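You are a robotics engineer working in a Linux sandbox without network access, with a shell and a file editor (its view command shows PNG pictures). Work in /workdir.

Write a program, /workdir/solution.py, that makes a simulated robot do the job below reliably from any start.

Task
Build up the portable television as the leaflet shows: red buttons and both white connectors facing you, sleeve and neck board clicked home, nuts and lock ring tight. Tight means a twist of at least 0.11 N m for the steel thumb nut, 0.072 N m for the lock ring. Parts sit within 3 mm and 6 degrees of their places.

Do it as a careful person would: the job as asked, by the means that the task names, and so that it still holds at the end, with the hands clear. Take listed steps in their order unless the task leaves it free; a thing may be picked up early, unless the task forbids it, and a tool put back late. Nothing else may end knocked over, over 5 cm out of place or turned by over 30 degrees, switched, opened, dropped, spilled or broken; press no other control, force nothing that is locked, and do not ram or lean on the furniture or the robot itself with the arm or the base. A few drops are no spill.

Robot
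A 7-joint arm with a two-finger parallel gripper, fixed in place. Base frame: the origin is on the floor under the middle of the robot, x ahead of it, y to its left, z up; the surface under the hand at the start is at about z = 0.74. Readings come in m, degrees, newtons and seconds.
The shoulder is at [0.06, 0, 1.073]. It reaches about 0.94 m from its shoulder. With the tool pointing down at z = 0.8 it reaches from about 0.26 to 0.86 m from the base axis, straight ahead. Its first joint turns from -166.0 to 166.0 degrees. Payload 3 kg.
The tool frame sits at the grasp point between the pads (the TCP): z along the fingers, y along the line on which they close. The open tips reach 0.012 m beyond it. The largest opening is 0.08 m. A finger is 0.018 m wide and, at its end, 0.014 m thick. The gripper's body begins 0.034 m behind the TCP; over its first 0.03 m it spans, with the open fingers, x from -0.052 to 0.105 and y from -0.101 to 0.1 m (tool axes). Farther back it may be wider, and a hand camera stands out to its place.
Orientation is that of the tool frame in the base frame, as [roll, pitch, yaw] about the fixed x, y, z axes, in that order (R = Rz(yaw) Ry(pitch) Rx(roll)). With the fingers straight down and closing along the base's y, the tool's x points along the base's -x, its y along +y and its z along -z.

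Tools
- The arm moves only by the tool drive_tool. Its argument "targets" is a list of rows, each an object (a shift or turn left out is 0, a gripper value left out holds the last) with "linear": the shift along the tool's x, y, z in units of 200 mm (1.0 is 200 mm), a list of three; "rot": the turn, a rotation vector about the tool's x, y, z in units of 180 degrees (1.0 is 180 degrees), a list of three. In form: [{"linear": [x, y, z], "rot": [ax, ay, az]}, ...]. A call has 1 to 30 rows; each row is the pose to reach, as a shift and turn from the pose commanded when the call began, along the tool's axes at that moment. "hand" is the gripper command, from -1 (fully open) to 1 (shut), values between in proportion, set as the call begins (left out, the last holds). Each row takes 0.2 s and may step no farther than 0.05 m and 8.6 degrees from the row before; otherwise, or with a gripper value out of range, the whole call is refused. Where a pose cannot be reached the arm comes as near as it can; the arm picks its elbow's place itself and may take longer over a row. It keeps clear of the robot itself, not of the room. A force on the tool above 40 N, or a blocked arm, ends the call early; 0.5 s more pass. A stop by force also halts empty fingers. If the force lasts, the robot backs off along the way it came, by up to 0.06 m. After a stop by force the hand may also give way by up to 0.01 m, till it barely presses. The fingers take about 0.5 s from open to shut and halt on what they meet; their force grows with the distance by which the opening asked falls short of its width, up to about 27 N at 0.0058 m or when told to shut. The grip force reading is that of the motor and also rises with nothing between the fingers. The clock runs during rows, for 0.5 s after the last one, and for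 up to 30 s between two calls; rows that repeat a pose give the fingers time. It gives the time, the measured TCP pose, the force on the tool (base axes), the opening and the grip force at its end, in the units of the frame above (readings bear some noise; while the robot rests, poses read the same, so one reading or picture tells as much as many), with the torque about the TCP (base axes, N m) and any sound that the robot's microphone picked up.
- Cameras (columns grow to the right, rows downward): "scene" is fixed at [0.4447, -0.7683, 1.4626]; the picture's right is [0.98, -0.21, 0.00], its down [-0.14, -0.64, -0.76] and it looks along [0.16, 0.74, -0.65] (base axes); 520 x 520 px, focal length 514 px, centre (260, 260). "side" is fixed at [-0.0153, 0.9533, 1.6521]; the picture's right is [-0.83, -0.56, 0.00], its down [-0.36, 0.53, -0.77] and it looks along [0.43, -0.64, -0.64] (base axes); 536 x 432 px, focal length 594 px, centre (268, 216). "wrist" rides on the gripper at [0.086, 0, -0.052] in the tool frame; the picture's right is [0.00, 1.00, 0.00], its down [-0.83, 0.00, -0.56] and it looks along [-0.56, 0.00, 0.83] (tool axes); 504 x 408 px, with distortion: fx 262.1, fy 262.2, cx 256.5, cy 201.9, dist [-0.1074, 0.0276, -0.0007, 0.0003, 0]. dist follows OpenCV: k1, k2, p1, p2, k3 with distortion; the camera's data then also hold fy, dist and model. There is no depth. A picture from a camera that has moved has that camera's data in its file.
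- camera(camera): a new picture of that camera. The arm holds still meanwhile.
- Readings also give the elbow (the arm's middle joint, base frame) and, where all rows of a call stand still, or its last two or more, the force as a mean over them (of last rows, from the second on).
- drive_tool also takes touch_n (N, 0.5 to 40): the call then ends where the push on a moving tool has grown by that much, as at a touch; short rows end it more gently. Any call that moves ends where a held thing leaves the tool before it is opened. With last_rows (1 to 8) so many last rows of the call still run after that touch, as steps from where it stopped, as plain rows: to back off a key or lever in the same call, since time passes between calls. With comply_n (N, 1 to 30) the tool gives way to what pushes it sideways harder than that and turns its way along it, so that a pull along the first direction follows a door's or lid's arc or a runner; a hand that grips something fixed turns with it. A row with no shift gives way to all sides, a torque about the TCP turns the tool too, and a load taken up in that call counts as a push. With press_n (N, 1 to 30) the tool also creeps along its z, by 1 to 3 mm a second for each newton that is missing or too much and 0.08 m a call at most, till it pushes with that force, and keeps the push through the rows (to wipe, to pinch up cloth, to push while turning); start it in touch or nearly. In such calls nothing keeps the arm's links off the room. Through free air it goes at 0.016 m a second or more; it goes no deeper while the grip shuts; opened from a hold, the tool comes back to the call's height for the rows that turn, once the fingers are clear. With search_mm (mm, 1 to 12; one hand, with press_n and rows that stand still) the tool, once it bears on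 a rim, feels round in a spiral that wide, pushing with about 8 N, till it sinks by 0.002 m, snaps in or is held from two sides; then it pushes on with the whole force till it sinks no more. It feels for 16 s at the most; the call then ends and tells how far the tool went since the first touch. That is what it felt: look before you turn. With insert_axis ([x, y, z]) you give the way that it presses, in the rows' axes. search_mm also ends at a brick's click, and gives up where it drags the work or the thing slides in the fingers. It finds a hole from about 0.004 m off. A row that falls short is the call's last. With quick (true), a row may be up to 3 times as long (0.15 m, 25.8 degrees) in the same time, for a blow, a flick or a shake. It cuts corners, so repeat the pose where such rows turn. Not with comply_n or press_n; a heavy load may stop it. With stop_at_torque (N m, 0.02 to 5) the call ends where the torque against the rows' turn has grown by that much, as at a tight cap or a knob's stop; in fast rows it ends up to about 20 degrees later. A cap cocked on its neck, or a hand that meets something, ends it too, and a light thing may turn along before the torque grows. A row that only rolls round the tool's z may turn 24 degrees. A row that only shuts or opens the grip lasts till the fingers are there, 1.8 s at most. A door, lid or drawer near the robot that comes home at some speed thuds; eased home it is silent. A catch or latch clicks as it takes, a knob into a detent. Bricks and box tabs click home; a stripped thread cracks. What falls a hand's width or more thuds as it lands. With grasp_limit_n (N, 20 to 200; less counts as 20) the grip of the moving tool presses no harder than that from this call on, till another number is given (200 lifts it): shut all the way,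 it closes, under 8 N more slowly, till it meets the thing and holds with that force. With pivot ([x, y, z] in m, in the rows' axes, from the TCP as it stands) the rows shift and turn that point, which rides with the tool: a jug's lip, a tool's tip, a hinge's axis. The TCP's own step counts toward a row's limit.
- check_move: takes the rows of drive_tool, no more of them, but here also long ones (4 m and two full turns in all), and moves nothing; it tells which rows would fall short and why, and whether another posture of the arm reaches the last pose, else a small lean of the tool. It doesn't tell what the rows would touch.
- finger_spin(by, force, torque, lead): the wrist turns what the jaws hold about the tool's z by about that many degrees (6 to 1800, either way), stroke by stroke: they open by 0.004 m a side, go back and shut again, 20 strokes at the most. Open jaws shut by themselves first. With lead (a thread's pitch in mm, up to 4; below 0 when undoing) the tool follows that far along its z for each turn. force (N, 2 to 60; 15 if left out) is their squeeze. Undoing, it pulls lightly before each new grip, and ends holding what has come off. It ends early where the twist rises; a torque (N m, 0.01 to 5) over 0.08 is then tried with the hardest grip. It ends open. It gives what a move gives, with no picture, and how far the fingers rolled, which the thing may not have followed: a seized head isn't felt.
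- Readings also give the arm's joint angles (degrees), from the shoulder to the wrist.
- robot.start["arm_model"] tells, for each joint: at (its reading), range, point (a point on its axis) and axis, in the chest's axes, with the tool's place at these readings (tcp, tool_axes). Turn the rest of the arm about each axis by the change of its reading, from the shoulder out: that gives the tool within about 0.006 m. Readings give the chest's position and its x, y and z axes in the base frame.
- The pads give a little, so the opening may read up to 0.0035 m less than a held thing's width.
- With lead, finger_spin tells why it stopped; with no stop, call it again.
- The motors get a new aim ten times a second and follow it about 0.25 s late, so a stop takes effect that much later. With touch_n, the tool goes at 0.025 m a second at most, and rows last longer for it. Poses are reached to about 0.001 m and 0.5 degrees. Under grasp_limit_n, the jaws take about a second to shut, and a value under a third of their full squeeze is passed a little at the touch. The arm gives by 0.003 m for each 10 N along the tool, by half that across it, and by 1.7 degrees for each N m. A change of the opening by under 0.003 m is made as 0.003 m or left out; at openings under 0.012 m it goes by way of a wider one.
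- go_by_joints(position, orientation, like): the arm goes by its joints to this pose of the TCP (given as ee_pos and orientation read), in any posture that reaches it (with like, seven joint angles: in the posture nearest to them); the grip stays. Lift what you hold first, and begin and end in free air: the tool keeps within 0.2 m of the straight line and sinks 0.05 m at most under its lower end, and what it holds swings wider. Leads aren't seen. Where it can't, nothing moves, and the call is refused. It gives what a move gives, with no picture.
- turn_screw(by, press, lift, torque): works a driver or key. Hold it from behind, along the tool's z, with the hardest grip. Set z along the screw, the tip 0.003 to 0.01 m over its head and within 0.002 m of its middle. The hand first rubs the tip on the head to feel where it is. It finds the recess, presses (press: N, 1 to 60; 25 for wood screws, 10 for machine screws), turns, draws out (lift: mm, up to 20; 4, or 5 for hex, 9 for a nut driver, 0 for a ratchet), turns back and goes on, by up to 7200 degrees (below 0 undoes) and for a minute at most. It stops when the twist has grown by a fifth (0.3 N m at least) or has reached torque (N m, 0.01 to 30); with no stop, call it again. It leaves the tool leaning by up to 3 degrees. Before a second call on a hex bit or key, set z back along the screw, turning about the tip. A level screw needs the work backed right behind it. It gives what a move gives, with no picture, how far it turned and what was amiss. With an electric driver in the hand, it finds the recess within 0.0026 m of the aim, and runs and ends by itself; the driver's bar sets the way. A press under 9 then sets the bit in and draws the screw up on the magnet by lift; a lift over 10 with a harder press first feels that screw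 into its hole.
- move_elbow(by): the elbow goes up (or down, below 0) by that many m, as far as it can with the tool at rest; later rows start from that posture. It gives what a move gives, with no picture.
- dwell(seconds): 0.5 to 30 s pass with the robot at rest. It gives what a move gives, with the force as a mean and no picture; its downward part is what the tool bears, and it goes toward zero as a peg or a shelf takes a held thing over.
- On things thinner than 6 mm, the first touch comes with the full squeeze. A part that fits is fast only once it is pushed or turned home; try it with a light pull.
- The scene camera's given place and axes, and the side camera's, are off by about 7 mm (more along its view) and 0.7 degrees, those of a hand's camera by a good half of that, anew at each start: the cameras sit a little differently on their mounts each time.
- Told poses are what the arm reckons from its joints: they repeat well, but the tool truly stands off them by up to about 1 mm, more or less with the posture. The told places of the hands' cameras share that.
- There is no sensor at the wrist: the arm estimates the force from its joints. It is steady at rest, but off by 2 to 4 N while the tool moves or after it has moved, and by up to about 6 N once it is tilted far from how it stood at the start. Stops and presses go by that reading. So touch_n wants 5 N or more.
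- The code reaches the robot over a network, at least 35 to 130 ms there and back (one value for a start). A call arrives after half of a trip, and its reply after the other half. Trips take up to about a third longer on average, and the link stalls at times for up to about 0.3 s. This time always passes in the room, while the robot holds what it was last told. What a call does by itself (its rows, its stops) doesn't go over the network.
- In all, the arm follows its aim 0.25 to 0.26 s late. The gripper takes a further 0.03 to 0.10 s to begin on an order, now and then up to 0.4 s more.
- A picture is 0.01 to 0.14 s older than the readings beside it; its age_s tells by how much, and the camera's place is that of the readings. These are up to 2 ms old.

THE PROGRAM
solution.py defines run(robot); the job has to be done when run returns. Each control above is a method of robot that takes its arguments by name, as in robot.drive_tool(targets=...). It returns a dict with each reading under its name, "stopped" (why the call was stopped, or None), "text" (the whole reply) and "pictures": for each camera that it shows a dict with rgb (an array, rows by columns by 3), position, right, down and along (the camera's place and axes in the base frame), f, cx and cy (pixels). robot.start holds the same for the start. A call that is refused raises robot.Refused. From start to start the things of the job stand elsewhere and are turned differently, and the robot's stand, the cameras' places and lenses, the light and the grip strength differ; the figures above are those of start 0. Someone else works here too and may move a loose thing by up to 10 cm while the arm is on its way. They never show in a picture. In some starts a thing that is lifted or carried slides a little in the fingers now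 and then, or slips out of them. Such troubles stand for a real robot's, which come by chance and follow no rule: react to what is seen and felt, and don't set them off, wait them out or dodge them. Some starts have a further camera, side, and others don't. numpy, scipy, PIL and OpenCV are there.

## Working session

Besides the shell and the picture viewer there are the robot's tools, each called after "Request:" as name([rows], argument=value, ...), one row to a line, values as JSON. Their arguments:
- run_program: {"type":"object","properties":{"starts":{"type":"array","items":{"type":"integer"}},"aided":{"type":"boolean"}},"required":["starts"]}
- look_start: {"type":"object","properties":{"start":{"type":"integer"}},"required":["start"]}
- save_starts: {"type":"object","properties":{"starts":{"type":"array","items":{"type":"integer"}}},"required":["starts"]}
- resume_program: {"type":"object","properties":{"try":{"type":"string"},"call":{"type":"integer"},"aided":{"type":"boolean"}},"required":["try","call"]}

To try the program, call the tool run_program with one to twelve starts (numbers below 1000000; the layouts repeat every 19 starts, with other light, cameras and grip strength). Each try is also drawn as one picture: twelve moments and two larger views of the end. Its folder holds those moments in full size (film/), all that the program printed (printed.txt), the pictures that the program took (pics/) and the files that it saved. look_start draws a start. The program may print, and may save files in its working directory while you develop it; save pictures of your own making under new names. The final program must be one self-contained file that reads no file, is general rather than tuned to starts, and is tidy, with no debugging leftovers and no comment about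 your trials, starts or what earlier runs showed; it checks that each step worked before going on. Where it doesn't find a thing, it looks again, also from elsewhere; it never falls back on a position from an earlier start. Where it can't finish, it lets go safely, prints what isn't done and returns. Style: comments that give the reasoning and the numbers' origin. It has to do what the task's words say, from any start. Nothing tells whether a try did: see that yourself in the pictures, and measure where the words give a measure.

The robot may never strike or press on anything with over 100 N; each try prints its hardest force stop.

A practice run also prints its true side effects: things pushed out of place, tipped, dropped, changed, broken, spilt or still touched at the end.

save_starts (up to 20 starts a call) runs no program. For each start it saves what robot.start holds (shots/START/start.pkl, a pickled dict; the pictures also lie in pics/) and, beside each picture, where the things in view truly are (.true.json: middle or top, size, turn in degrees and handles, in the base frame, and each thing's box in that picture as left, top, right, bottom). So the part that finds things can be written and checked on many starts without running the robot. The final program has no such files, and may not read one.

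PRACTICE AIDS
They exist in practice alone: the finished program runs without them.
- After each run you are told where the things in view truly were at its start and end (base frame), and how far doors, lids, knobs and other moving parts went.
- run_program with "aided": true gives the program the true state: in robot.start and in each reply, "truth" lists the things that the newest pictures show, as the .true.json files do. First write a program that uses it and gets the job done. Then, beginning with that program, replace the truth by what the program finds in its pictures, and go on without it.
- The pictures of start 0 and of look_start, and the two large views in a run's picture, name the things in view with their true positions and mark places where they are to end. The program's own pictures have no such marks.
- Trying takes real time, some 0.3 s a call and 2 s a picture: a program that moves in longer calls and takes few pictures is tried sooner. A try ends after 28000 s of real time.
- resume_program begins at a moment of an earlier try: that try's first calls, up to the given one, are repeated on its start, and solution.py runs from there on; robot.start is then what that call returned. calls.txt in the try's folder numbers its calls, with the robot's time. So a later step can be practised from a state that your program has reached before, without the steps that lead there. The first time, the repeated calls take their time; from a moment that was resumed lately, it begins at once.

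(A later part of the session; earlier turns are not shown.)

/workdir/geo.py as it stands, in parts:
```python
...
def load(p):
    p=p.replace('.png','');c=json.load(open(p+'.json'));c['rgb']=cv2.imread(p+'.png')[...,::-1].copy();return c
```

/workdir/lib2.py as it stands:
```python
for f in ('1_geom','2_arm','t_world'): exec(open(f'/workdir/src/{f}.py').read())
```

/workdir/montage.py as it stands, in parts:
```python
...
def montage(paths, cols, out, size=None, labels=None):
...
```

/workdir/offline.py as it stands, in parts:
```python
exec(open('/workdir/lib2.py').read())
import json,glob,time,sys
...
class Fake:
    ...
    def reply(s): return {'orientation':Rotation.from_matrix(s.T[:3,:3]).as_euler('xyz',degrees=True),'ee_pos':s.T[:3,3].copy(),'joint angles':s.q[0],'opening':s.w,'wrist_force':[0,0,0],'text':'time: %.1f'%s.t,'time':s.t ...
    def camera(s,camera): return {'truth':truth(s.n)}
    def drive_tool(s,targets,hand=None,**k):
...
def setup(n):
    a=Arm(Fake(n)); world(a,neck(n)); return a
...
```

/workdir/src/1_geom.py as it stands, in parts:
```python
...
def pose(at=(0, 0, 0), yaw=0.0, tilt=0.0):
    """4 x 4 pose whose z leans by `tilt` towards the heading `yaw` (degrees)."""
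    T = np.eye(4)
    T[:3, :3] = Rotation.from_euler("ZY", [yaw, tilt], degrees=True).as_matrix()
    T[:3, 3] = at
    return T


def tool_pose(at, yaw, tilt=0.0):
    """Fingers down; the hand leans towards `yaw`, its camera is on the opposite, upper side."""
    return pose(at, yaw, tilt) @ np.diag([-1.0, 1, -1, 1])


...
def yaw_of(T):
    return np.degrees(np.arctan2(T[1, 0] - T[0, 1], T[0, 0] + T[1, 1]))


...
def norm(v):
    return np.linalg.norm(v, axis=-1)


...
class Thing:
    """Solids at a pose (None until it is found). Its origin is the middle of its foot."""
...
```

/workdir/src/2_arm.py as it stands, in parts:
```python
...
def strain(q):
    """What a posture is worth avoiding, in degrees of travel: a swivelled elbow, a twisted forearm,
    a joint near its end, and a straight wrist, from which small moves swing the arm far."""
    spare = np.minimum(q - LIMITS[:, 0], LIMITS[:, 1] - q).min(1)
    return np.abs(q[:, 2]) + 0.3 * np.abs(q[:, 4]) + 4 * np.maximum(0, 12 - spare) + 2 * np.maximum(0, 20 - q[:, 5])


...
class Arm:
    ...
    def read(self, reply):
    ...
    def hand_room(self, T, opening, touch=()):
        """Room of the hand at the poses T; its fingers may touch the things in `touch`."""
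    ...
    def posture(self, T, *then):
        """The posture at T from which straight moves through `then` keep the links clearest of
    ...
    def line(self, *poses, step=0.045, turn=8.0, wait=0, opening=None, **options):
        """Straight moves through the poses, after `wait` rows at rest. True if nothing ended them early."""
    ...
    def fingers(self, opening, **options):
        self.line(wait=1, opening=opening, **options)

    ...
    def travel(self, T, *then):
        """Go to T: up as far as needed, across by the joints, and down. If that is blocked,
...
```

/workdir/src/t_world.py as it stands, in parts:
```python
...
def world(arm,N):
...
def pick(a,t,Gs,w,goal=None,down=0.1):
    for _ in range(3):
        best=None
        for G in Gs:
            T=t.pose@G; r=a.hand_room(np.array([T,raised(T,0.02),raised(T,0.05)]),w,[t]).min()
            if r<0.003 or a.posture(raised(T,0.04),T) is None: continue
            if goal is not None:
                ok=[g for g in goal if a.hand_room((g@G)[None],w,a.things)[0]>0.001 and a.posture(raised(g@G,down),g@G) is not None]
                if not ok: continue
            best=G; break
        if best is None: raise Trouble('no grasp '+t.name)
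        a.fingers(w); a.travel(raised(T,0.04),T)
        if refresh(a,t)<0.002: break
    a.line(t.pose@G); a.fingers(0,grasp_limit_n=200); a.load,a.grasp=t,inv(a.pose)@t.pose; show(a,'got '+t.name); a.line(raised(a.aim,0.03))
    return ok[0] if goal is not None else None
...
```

```bash
cd /workdir; cat geo.py ba.py meas.py montage.py; ls shots/0 shots/0/pics; cat shots/0/pics/000_wrist.json; echo; cat shots/0/pics/000_scene.true.json | head -c 6000
```

```text
import numpy as np, cv2, json, pickle
def ray(c,u,v):
    if 'dist' in c:
        K=np.array([[c['f'],0,c['cx']],[0,c['fy'],c['cy']],[0,0,1.]])
        x,y=cv2.undistortPointsIter(np.array([[[u,v]]],float),K,np.array(c['dist'],float),None,None,(3,50,1e-9))[0,0]
    else: x,y=(u-c['cx'])/c['f'],(v-c['cy'])/c['f']
    d=x*np.array(c['right'])+y*np.array(c['down'])+np.array(c['along'])
    return d/np.linalg.norm(d)
def onz(c,u,v,z):
    d=ray(c,u,v); p=np.array(c['position']); return p+d*(z-p[2])/d[2]
def tri(obs):
    A=np.zeros((3,3));b=np.zeros(3)
    for c,u,v in obs:
        d=ray(c,u,v);M=np.eye(3)-np.outer(d,d);A+=M;b+=M@np.array(c['position'])
    return np.linalg.solve(A,b)
def proj(c,P):
    P=np.asarray(P,float)-np.array(c['position'])
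    z=P@np.array(c['along']);x=P@np.array(c['right'])/z;y=P@np.array(c['down'])/z
    if 'dist' in c:
        k1,k2,p1,p2,k3=c['dist'];r2=x*x+y*y;g=1+k1*r2+k2*r2*r2+k3*r2**3
        x,y=x*g+2*p1*x*y+p2*(r2+2*x*x),y*g+p1*(r2+2*y*y)+2*p2*x*y
    return np.stack([c['cx']+c['f']*x,c['cy']+c.get('fy',c['f'])*y],-1)
def load(p):
    p=p.replace('.png','');c=json.load(open(p+'.json'));c['rgb']=cv2.imread(p+'.png')[...,::-1].copy();return c
from geo import *
import glob,sys,itertools,time
from scipy.spatial.transform import Rotation as Rot
from scipy.optimize import least_squares
np.set_printoptions(precision=3,suppress=True,linewidth=150)
def und(c,uv):
    K=np.array([[c['f'],0,c['cx']],[0,c['fy'],c['cy']],[0,0,1.]])
    n=cv2.undistortPointsIter(np.asarray(uv,float).reshape(-1,1,2),K,np.array(c['dist'],float),None,None,(3,30,1e-9))[:,0]
    return np.c_[n,np.ones(len(n))]
def axes(c):
    R=np.array([c['right'],c['down'],c['along']]).T; U,_,V=np.linalg.svd(R); return U@V
def fmask():
    m=np.full((408,504),255,np.uint8)
    cv2.fillPoly(m,[np.array([[85,255],[175,255],[175,385],[120,408],[0,408],[0,335]]),np.array([[325,255],[430,255],[504,335],[504,408],[380,408],[325,385]])],0)
    m[385:]=0
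    return m
def feats(c):
    g=cv2.cvtColor(c['rgb'],cv2.COLOR_RGB2GRAY)
    s=cv2.SIFT_create(1500,contrastThreshold=0.015,enable_precise_upscale=True)
    k,d=s.detectAndCompute(g,fmask())
    d=np.sqrt(d/d.sum(1,keepdims=True))
    return und(c,[p.pt for p in k]),d,np.array([p.size for p in k])
def matches(cs):
    F=[feats(c) for c in cs]; out=[]
    for i,j in itertools.combinations(range(len(cs)),2):
        S=F[i][1]@F[j][1].T; b=S.argmax(1); d=np.sqrt(np.maximum(0,2-2*np.sort(S,1)[:,-2:]))
        ok=(d[:,1]<0.8*d[:,0])&(S.argmax(0)[b]==np.arange(len(b)))
        for a in np.nonzero(ok)[0]: out.append((i,j,*F[i][0][a],*F[j][0][b[a]],F[i][2][a]+F[j][2][b[a]]))
    return np.array(out)
def resid(x,M,Rs,Ps,extra=None):
    dR=Rot.from_rotvec(np.radians(x[3:6])).as_matrix()
    R=Rs@dR; P=Ps+Rs@(x[:3]/1000)
    if extra is not None: P=P+extra/1000
    i,j=M[:,0].astype(int),M[:,1].astype(int)
    a=np.einsum('nij,nj->ni',R[i],M[:,2:5]); b=np.einsum('nij,nj->ni',R[j],M[:,5:8])
    n=np.cross(a,b); nn=np.linalg.norm(n,axis=1); w=P[j]-P[i]
    ta=np.einsum('ni,ni->n',np.cross(w,b),n)/nn**2; tb=np.einsum('ni,ni->n',np.cross(w,a),n)/nn**2
    gap=np.einsum('ni,ni->n',w,n)/nn
    X=(P[i]+a*ta[:,None]+P[j]+b*tb[:,None])/2
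    return gap/np.hypot(ta,tb)*262,X,ta,tb,nn
def calib(cs,verbose=True):
    Rs=np.array([axes(c) for c in cs]); Ps=np.array([c['position'] for c in cs])
    M=matches(cs); x=np.zeros(6)
    for gate,fs in ((15,3),(4,1),(1.5,0.4),(1.2,0.3)):
        r,X,ta,tb,nn=resid(x,M,Rs,Ps)
        ok=(abs(r)<gate)&(ta>0.05)&(tb>0.05)&(X[:,2]>0.72)&(X[:,2]<1.05)&(nn>0.1)&(M[:,8]<12)
        s=least_squares(lambda x:resid(x,M[ok],Rs,Ps)[0],x,loss='cauchy',f_scale=fs); x=s.x
        r=resid(x,M[ok],Rs,Ps)[0]
    if verbose: print(ok.sum(),'x',x,'med',np.median(abs(r)).round(3),'sd',np.sqrt(np.diag(np.linalg.inv(s.jac.T@s.jac)))*0.4)
    return x,M[ok],Rs,Ps
def fix(c,x):
    c=dict(c);R=axes(c);c['position']=np.array(c['position'])+R@(np.array(x[:3])/1000);R=R@Rot.from_rotvec(np.radians(x[3:6])).as_matrix()
    c['right'],c['down'],c['along']=R.T;return c
if __name__=='__main__':
    fs=sorted(glob.glob(sys.argv[1]+'/pics/*wrist.png'));cs=[load(f) for f in fs]
    calib(cs[:9]);calib(cs[9:]); x,M,Rs,Ps=calib(cs)
    r,X,*_=resid(x,M,Rs,Ps)
    h,e=np.histogram(X[:,2],np.arange(0.73,0.77,0.001));print(list(zip(e.round(3).tolist(),h.tolist())))
    n=len(cs)
    s=least_squares(lambda y:np.r_[resid(y[:6],M,Rs,Ps,y[6:].reshape(n,3))[0],y[6:]*0.6],np.r_[x,np.zeros(3*n)],loss='cauchy',f_scale=0.4)
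    print(s.x[:6],np.median(abs(s.fun[:len(M)])));print(np.c_[Ps,s.x[6:].reshape(n,3)])
from ba import *
X11=[2.45,-2.2,2.1,0.156,0.19,-0.2]
def L(run,n,x=X11): return fix(load(f'runs/{run}/pics/{n:03d}_wrist'),x)
def plane(c,o,eu,ev,w,h,s,grid=0.005,gain=1.0,lab=('',''),txt=''):
    """picture resampled on the plane o+u*eu+v*ev, u right, v up; ticks in mm"""
    u,v=np.meshgrid(np.arange(-w/2,w/2,s),np.arange(h/2,-h/2,-s))
    P=np.array(o)+u[...,None]*np.array(eu)+v[...,None]*np.array(ev)
    q=proj(c,P).astype(np.float32)
    im=cv2.remap(c['rgb'][...,::-1],q[...,0],q[...,1],cv2.INTER_CUBIC)
    im=(255*(im/255.)**(1/gain)).astype(np.uint8)
    ov=im.copy()
    for k in range(-100,101):
        a=int(round((k*grid+w/2)/s)); b=int(round((h/2-k*grid)/s)); col=(0,255,255) if k%2==0 else (0,160,160)
        if k==0: col=(0,0,255)
        cv2.line(ov,(a,0),(a,im.shape[0]),col,1); cv2.line(ov,(0,b),(im.shape[1],b),col,1)
    im=cv2.addWeighted(im,0.75,ov,0.25,0)
    for k in range(-100,101,2):
        a=int(round((k*grid+w/2)/s)); b=int(round((h/2-k*grid)/s))
        cv2.putText(im,f'{k*grid*1000:.0f}',(a+1,10),0,0.33,(255,255,255),1); cv2.putText(im,f'{k*grid*1000:.0f}',(0,b-1),0,0.33,(255,255,255),1)
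    cv2.putText(im,txt,(25,26),0,0.45,(0,255,255),1)
    return im
def top(c,o,w,h,s,**k): return plane(c,o,[1,0,0],[0,1,0],w,h,s,**k)
import sys, cv2, numpy as np
def montage(paths, cols, out, size=None, labels=None):
    ims=[cv2.imread(p) if isinstance(p,str) else p for p in paths]
    if size is None: size=(max(i.shape[1] for i in ims), max(i.shape[0] for i in ims))
    rows=(len(ims)+cols-1)//cols
    M=np.zeros((rows*size[1],cols*size[0],3),np.uint8)
    for k,i in enumerate(ims):
        s=min(size[0]/i.shape[1],size[1]/i.shape[0])
        i=cv2.resize(i,None,fx=s,fy=s,interpolation=cv2.INTER_CUBIC if s>1 else cv2.INTER_AREA)[:size[1],:size[0]].copy()
        if labels: cv2.putText(i,str(labels[k]),(4,16),0,0.5,(0,255,255),1)
        M[k//cols*size[1]:k//cols*size[1]+i.shape[0],k%cols*size[0]:k%cols*size[0]+i.shape[1]]=i
    cv2.imwrite(out,M)
if __name__=='__main__':
    montage(sys.argv[3:],int(sys.argv[2]),sys.argv[1],labels=[p[-30:] for p in sys.argv[3:]])
shots/0:
pics
start.pkl

shots/0/pics:
000_scene.json
000_scene.png
000_scene.true.json
000_side.json
000_side.png
000_side.true.json
000_wrist.json
000_wrist.png
000_wrist.true.json
{"position": [0.3006, 0.1359, 1.1535], "right": [-0.0011, 1.0, 0.001], "down": [0.8271, 0.0004, 0.5619], "along": [0.562, 0.0014, -0.8271], "f": 262.1, "cx": 256.5, "cy": 201.9, "fy": 262.2, "dist": [-0.1074, 0.0276, -0.0007, 0.0003, 0], "model": "radial", "age_s": 0.098}
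{"time_s": 0.0, "things": [{"name": "oval speaker", "centre": [0.758, 0.3, 0.754], "size": [0.05, 0.118, 0.028], "yaw": -81.0, "tilt": 0, "foot_top_z": [0.74, 0.768], "box": [268, 177, 318, 200]}, {"name": "button board", "centre": [0.711, -0.22, 0.768], "size": [0.06, 0.009, 0.04], "yaw": -90.0, "tilt": 1, "foot_top_z": [0.748, 0.788], "box": [338, 317, 353, 352]}, {"name": "degaussing loop", "centre": [0.551, 0.368, 0.744], "size": [0.19, 0.156, 0.011], "yaw": 49.0, "tilt": 0, "foot_top_z": [0.738, 0.75], "box": [168, 163, 247, 209]}, {"name": "deflection yoke", "centre": [0.737, 0.441, 0.766], "size": [0.072, 0.072, 0.052], "yaw": 73.0, "tilt": 0, "foot_top_z": [0.74, 0.792], "box": [262, 144, 285, 170]}, {"name": "yoke clamp", "centre": [0.773, -0.203, 0.745], "size": [0.044, 0.036, 0.01], "yaw": -97.0, "tilt": 0, "foot_top_z": [0.74, 0.75], "box": [361, 322, 381, 344]}, {"name": "purity ring", "centre": [0.635, -0.26, 0.761], "size": [0.042, 0.06, 0.003], "yaw": -90.0, "tilt": 0, "foot_top_z": [0.76, 0.763], "box": [291, 355, 326, 376]}, {"name": "purity ring", "centre": [0.555, -0.19, 0.761], "size": [0.042, 0.06, 0.003], "yaw": -90.0, "tilt": 0, "foot_top_z": [0.76, 0.763], "box": [236, 332, 270, 352]}, {"name": "four-pole ring", "centre": [0.555, -0.33, 0.761], "size": [0.042, 0.06, 0.003], "yaw": -90.0, "tilt": 0, "foot_top_z": [0.76, 0.763], "box": [252, 397, 291, 422]}, {"name": "four-pole ring", "centre": [0.635, -0.19, 0.761], "size": [0.042, 0.06, 0.003], "yaw": -90.0, "tilt": 0, "foot_top_z": [0.76, 0.763], "box": [281, 325, 314, 344]}, {"name": "six-pole ring", "centre": [0.555, -0.26, 0.761], "size": [0.042, 0.06, 0.003], "yaw": -90.0, "tilt": 0, "foot_top_z": [0.76, 0.763], "box": [244, 363, 280, 385]}, {"name": "six-pole ring", "centre": [0.635, -0.33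, 0.761], "size": [0.042, 0.06, 0.003], "yaw": -90.0, "tilt": 0, "foot_top_z": [0.76, 0.763], "box": [302, 388, 339, 412]}, {"name": "steel thumb nut", "centre": [0.757, 0.03, 0.748], "size": [0.018, 0.017, 0.016], "yaw": 20.0, "tilt": 0, "foot_top_z": [0.74, 0.756], "box": [320, 248, 329, 258]}, {"name": "steel thumb nut", "centre": [0.754, 0.179, 0.748], "size": [0.018, 0.017, 0.016], "yaw": 60.0, "tilt": 0, "foot_top_z": [0.74, 0.756], "box": [300, 209, 308, 219]}, {"name": "magnet sleeve", "centre": [0.763, -0.267, 0.755], "size": [0.038, 0.038, 0.03], "yaw": 172.0, "tilt": 0, "foot_top_z": [0.74, 0.769], "box": [369, 346, 391, 372]}, {"name": "lock ring", "centre": [0.559, -0.402, 0.745], "size": [0.04, 0.04, 0.011], "yaw": -115.0, "tilt": 0, "foot_top_z": [0.74, 0.751], "box": [271, 442, 299, 471]}, {"name": "neck board", "centre": [0.868, 0.206, 0.751], "size": [0.052, 0.052, 0.023], "yaw": -75.0, "tilt": 0, "foot_top_z": [0.74, 0.763], "box": [332, 192, 361, 209]}]}
```

View /workdir/start0/pics/000_scene.png

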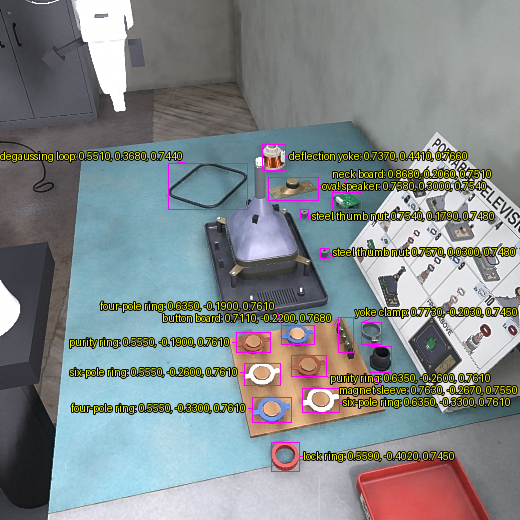

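View /workdir/start0/pics/000_wrist.png

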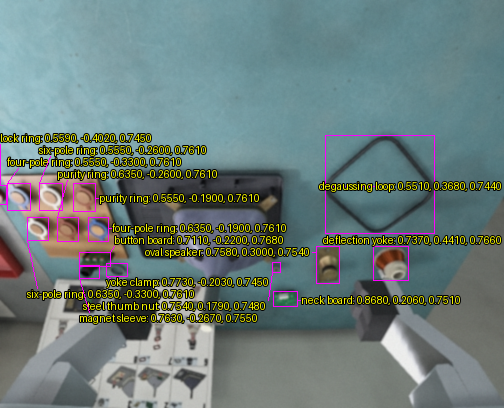

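```bash
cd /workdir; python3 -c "
from montage import *
montage([f'shots/{n}/pics/000_wrist.png' for n in range(12)],4,'tmp/a.png',labels=list(range(12)))
montage([f'shots/{n}/pics/000_scene.png' for n in range(7,19)],4,'tmp/b.png',labels=list(range(7,19)))
"; ls runs; ls runs/004_start11/pics | wc -l; ls runs/006_start23/pics | wc -l
```

```text
002_start4
003_start0
004_start11
006_start23
007_start11
008_start11
009_start11
010_start11
011_start11
012_start11
013_start11
014_start11
015_start11
016_start11
017_start11
018_start11
019_start11
020_start11
021_start11
022_start11
023_start11
024_start11
025_start11
026_start11
027_start11
028_start11
029_start11
030_start11
031_start20
031_start21
031_start22
031_start24
031_start25
031_start26
031_start27
031_start28
032_start21
032_start28
033_start21
033_start28
034_start21
034_start24
034_start28
56
46
```

View /workdir/tmp/a.png

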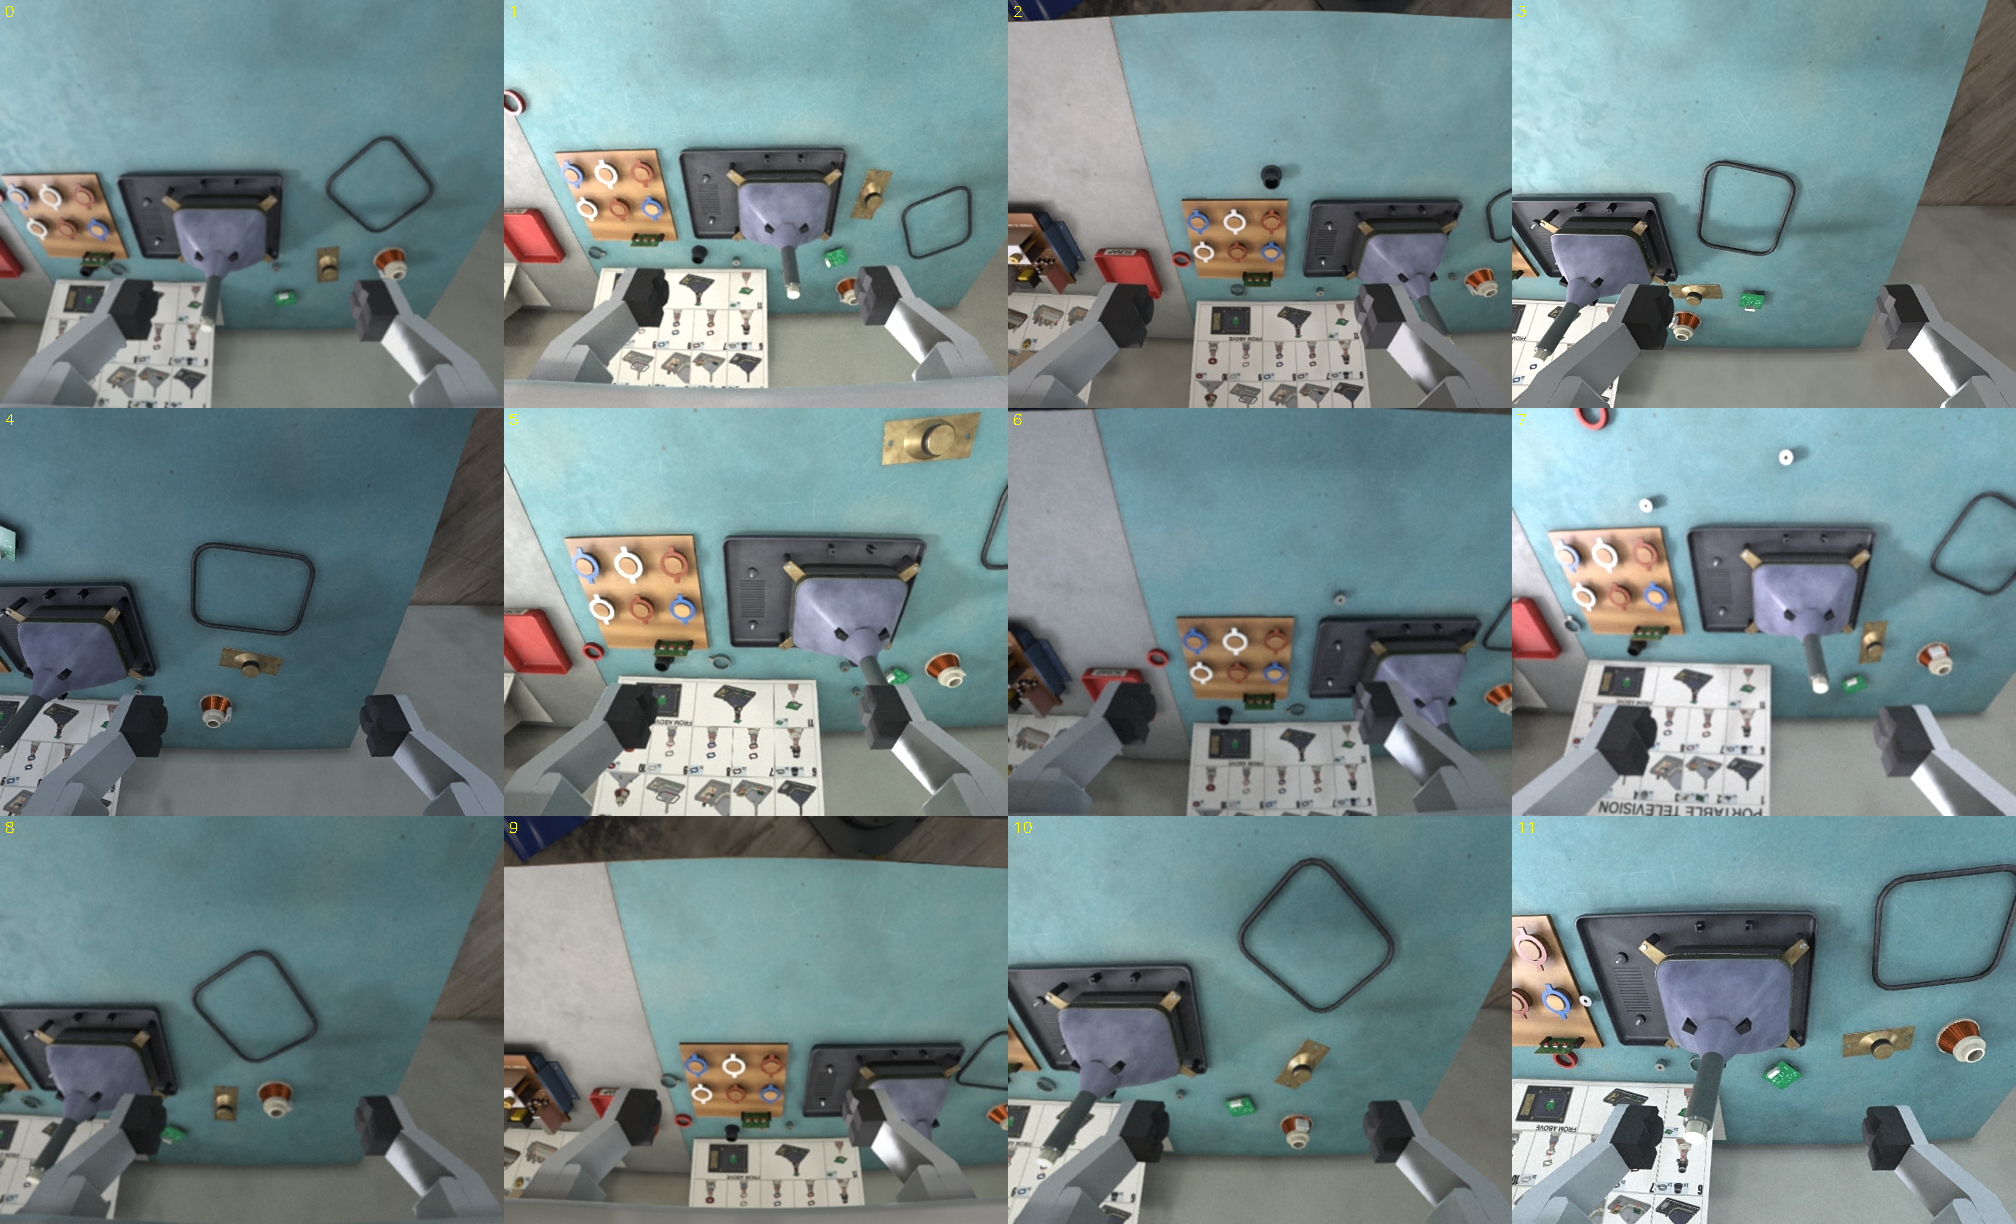

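View /workdir/tmp/b.png

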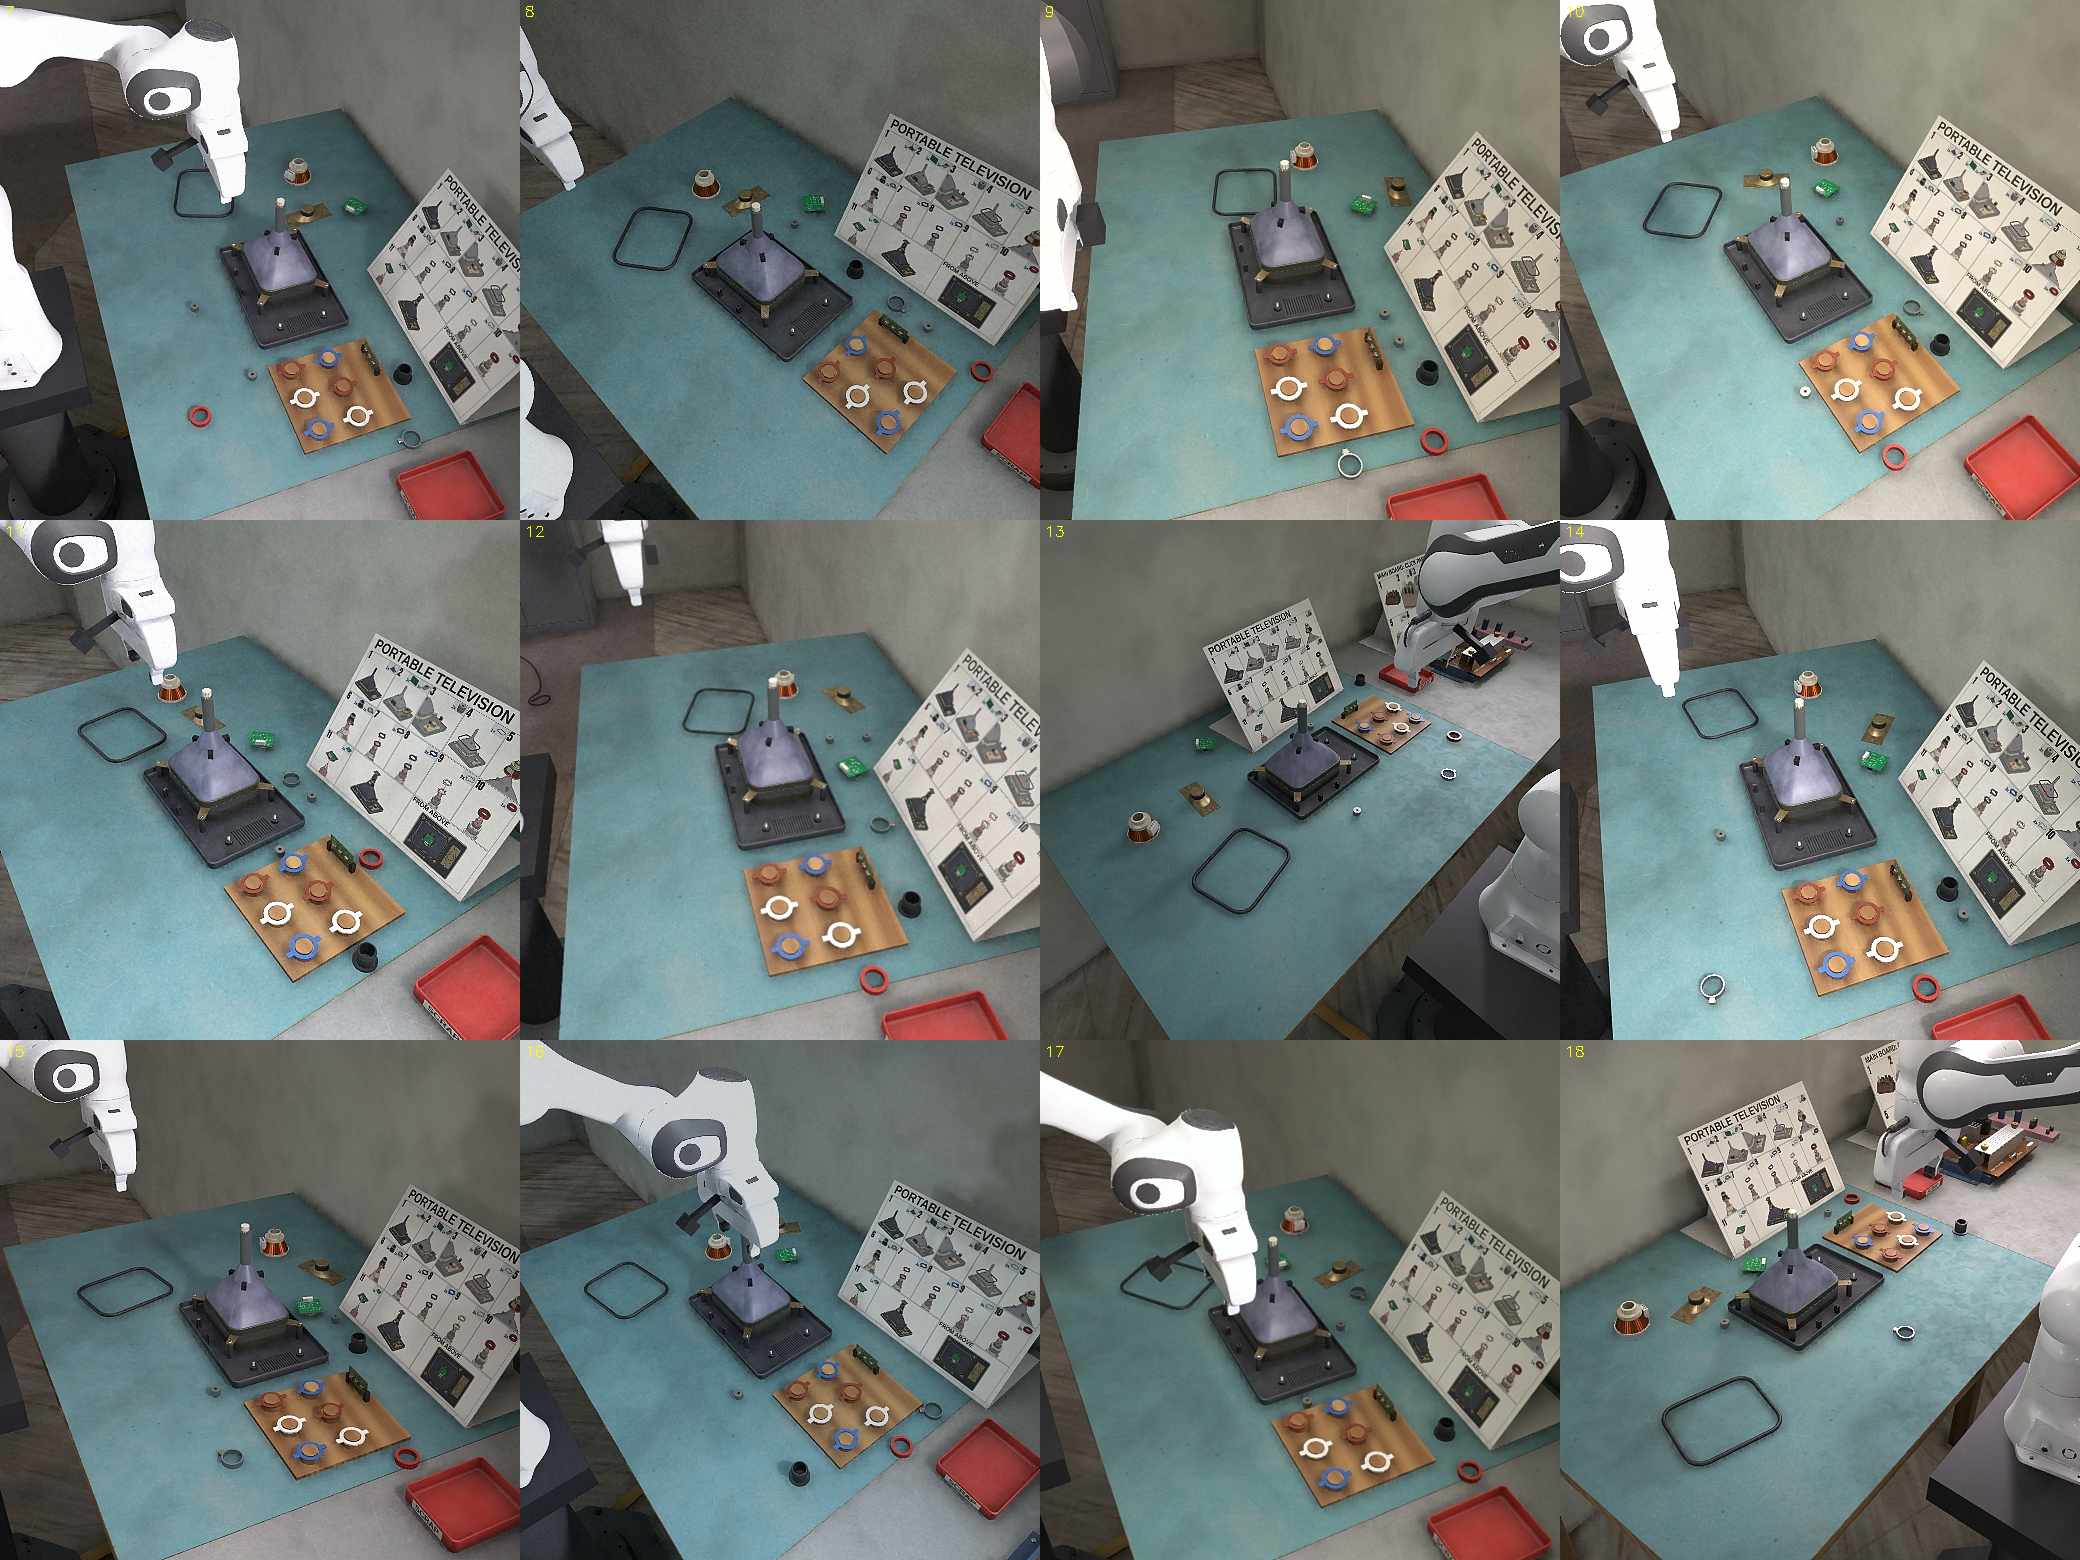

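```bash
cd /workdir
cat > solution.py <<'E'
exec(open('/workdir/lib2.py').read())
import json
def eye_pose(x,y,z,yaw,tilt): return tool_pose((x,y,z),yaw,tilt)@pose((-0.086,0,0.052))
SURVEY=[(0.42,0.33,90),(0.42,0.03,90),(0.42,-0.27,90),(0.42,-0.55,70),(0.52,-0.36,0),(0.66,-0.38,-70),(0.70,-0.10,-80),(0.70,0.18,-80),(0.62,0.45,-60),(0.52,0.22,0)]
def run(robot):
    a=Arm(robot); log=[]
    def snap(tag):
        r=robot.camera(camera='wrist'); log.append(dict(tag=tag,T=a.pose.tolist(),w=a.opening,q=a.q[0].tolist(),truth=r['truth']))
    N=np.array([0.625,max(t['centre'][1] for t in robot.camera(camera='scene')['truth'] if 'purity' in t['name'])+0.26,0])
    world(a,N)
    for x,y,yaw in SURVEY:
        a.travel(eye_pose(x,y,1.14,yaw,15)); snap('survey')
    for t in [t for v in log for t in v['truth']]:
        for k in SH:
            if k in t['name'] and not any(o.name==t['name'] and norm(o.pose[:2,3]-t['centre'][:2])<0.02 for o in a.things):
                P=pose((*t['centre'][:2],t['foot_top_z'][0] if 'loop' not in k else 0.74),t['yaw'])
                a.things.append(Thing(t['name'],SH[k],P@pose((-0.004*('clamp' in k),0,0))))
    a.travel(tool_pose(N+[0,0,1.01],-90)); snap('neck')
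    for y in (0,90,170): a.line(tool_pose(N+[0,0,1.01],y),turn=23); snap('neck')
    for tag,p,y in (('posts',(-0.09,0,0.84),0),('speaker seat',(0,-0.145,0.82),90),('stud',(-0.049,-0.145,0.80),45),('stud',(0.049,-0.145,0.80),120)):
        try: a.travel(tool_pose(N+p,y)); snap(tag)
        except (Trouble,robot.Refused) as e: print(tag,e)
    H={'button':35,'speaker':27,'nut':17,'deflection':58,'clamp':17.5,'sleeve':30,'purity':9.5,'four':9.5,'six':9.5,'lock':14,'neck board':15}
    for k,h in H.items():
        for t in [t for t in a.things if k in t.name][:2 if k=='nut' else 1]:
            yaws=(90,) if k in('button','purity','four','six') else range(0,360,90 if k=='neck board' else 15)
            Ts=np.array([t.pose@tool_pose((0,0,h*MM),y,tl) for tl in (0,10,-10,20,-20,30,40,45) for y in yaws]); tl=np.repeat([0,10,10,20,20,30,40,45],len(yaws))
            w=0.075 if k in('button','neck board') else 0.035 if k=='nut' else 0.055
            back=pose((0,0,-0.05))
            r=np.min([a.hand_room(Ts@pose((0,0,-d)),w,[t]) for d in (0,0.025,0.05)],0)
            for i in np.argsort(tl-np.minimum(r,0.015)/MM+0.01*np.abs([yaw_of(T@np.diag([-1.,1,-1,1])) for T in Ts])):
                if r[i]>0.003 and a.posture(Ts[i]@back,Ts[i]) is not None:
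                    try: a.fingers(w); a.travel(Ts[i]@back,Ts[i]); snap(t.name); log[-1]['tilt']=int(tl[i])
                    except (Trouble,robot.Refused) as e: print(t.name,str(e)[:80])
                    break
            else: print('no grasp',t.name,t.pose[:2,3])
    print(' '.join(v['tag'].split()[-1]+':%d'%v['tilt'] for v in log if v.get('tilt')))
    json.dump(dict(N=N.tolist(),log=log),open('log.json','w'))
E
sed -i 's/def camera(s,camera): return/def camera(s,camera): return/' offline.py
cd tmp; for n in 0 3 5 11 13; do /usr/bin/time -f %es python3 ../offline.py $n; done; python3 - <<'E'
import json,glob,collections
S=collections.defaultdict(set)
for f in glob.glob('/workdir/shots/*/pics/*.true.json'):
    for t in json.load(open(f))['things']: S[t['name']].add(tuple(t['size']))
for k,v in S.items(): print(k,v)
E
```

```text
oval speaker {(0.05, 0.118, 0.028)}
button board {(0.06, 0.009, 0.04)}
degaussing loop {(0.19, 0.156, 0.011)}
deflection yoke {(0.072, 0.072, 0.052)}
yoke clamp {(0.044, 0.036, 0.01)}
purity ring {(0.042, 0.06, 0.003)}
four-pole ring {(0.042, 0.06, 0.003)}
six-pole ring {(0.042, 0.06, 0.003)}
steel thumb nut {(0.018, 0.017, 0.016)}
magnet sleeve {(0.038, 0.038, 0.03)}
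lock ring {(0.04, 0.04, 0.011)}
neck board {(0.052, 0.052, 0.023)}bash: /usr/bin/time: No such file or directory
bash: /usr/bin/time: No such file or directory
bash: /usr/bin/time: No such file or directory
bash: /usr/bin/time: No such file or directory
bash: /usr/bin/time: No such file or directory
```

```bash
cd /workdir/tmp; time (for n in 0 3 5 11 13; do python3 ../offline.py $n 2>&1 | tail -5; done)
```

```text
    exec(open('/workdir/solution.py').read()); run(Fake(int(sys.argv[1])))
                                               ~~~^^^^^^^^^^^^^^^^^^^^^^^^
  File "<string>", line 12, in run
  File "<string>", line 249, in travel
Trouble: a place is out of reach
    exec(open('/workdir/solution.py').read()); run(Fake(int(sys.argv[1])))
                                               ~~~^^^^^^^^^^^^^^^^^^^^^^^^
  File "<string>", line 12, in run
  File "<string>", line 249, in travel
Trouble: a place is out of reach
    exec(open('/workdir/solution.py').read()); run(Fake(int(sys.argv[1])))
                                               ~~~^^^^^^^^^^^^^^^^^^^^^^^^
  File "<string>", line 12, in run
  File "<string>", line 249, in travel
Trouble: a place is out of reach
    exec(open('/workdir/solution.py').read()); run(Fake(int(sys.argv[1])))
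                                               ~~~^^^^^^^^^^^^^^^^^^^^^^^^
  File "<string>", line 12, in run
  File "<string>", line 249, in travel
Trouble: a place is out of reach
    exec(open('/workdir/solution.py').read()); run(Fake(int(sys.argv[1])))
                                               ~~~^^^^^^^^^^^^^^^^^^^^^^^^
  File "<string>", line 12, in run
  File "<string>", line 249, in travel
Trouble: a place is out of reach
real	0m3.154s
user	0m3.550s
sys	0m0.284s
```

```bash
cd /workdir/tmp; cat > t.py <<'E'
import sys; sys.argv=['x']
exec(open('/workdir/offline.py').read()); exec(open('/workdir/solution.py').read())
a=setup(0)
for x,y,yaw in SURVEY:
    print(x,y,yaw,[ (tl,None if (q:=a.posture(eye_pose(x,y,1.14,yaw,tl))) is None else round(strain(q)[0])) for tl in (0,8,15)])
E
python3 t.py
```

```text
0.42 0.33 90 [(0, 0), (8, 29), (15, 22)]
0.42 0.03 90 [(0, 0), (8, 5), (15, 7)]
0.42 -0.27 90 [(0, 0), (8, 4), (15, 8)]
0.42 -0.55 70 [(0, 0), (8, 8), (15, 17)]
0.52 -0.36 0 [(0, 0), (8, 3), (15, 8)]
0.66 -0.38 -70 [(0, None), (8, None), (15, None)]
0.7 -0.1 -80 [(0, 0), (8, 6), (15, 9)]
0.7 0.18 -80 [(0, 0), (8, 7), (15, 7)]
0.62 0.45 -60 [(0, 0), (8, 7), (15, 9)]
0.52 0.22 0 [(0, 0), (8, 8), (15, 7)]
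```

```bash
cd /workdir; sed -i 's/(0.42,0.33,90)/(0.42,0.28,80)/; s/(0.66,-0.38,-70)/(0.72,-0.42,90)/' solution.py; cd tmp; python3 t.py; time (for n in 0 3 5 11 13; do python3 ../offline.py $n 2>&1 | tail -5; done)
```

```text
0.42 0.28 80 [(0, 0), (8, 30), (15, 51)]
0.42 0.03 90 [(0, 0), (8, 5), (15, 7)]
0.42 -0.27 90 [(0, 0), (8, 4), (15, 8)]
0.42 -0.55 70 [(0, 0), (8, 8), (15, 17)]
0.52 -0.36 0 [(0, 0), (8, 3), (15, 8)]
0.72 -0.42 90 [(0, 0), (8, 4), (15, 7)]
0.7 -0.1 -80 [(0, 0), (8, 6), (15, 9)]
0.7 0.18 -80 [(0, 0), (8, 7), (15, 7)]
0.62 0.45 -60 [(0, 0), (8, 7), (15, 9)]
0.52 0.22 0 [(0, 0), (8, 8), (15, 7)]
nut:10 yoke:10 board:20
yoke:20 board:20
nut:10 ring:10
no grasp steel thumb nut [ 0.637 -0.297]
ring:10
sleeve:40 board:40
real	0m18.715s
user	0m19.402s
sys	0m0.230s
```

```bash
cd /workdir; sed -i 's/(0.42,0.28,80)/(0.46,0.28,80)/; s/1.14,yaw,15/1.14,yaw,10/' solution.py; cd tmp; python3 ../offline.py 7
```

```text
yoke:10 board:20
```

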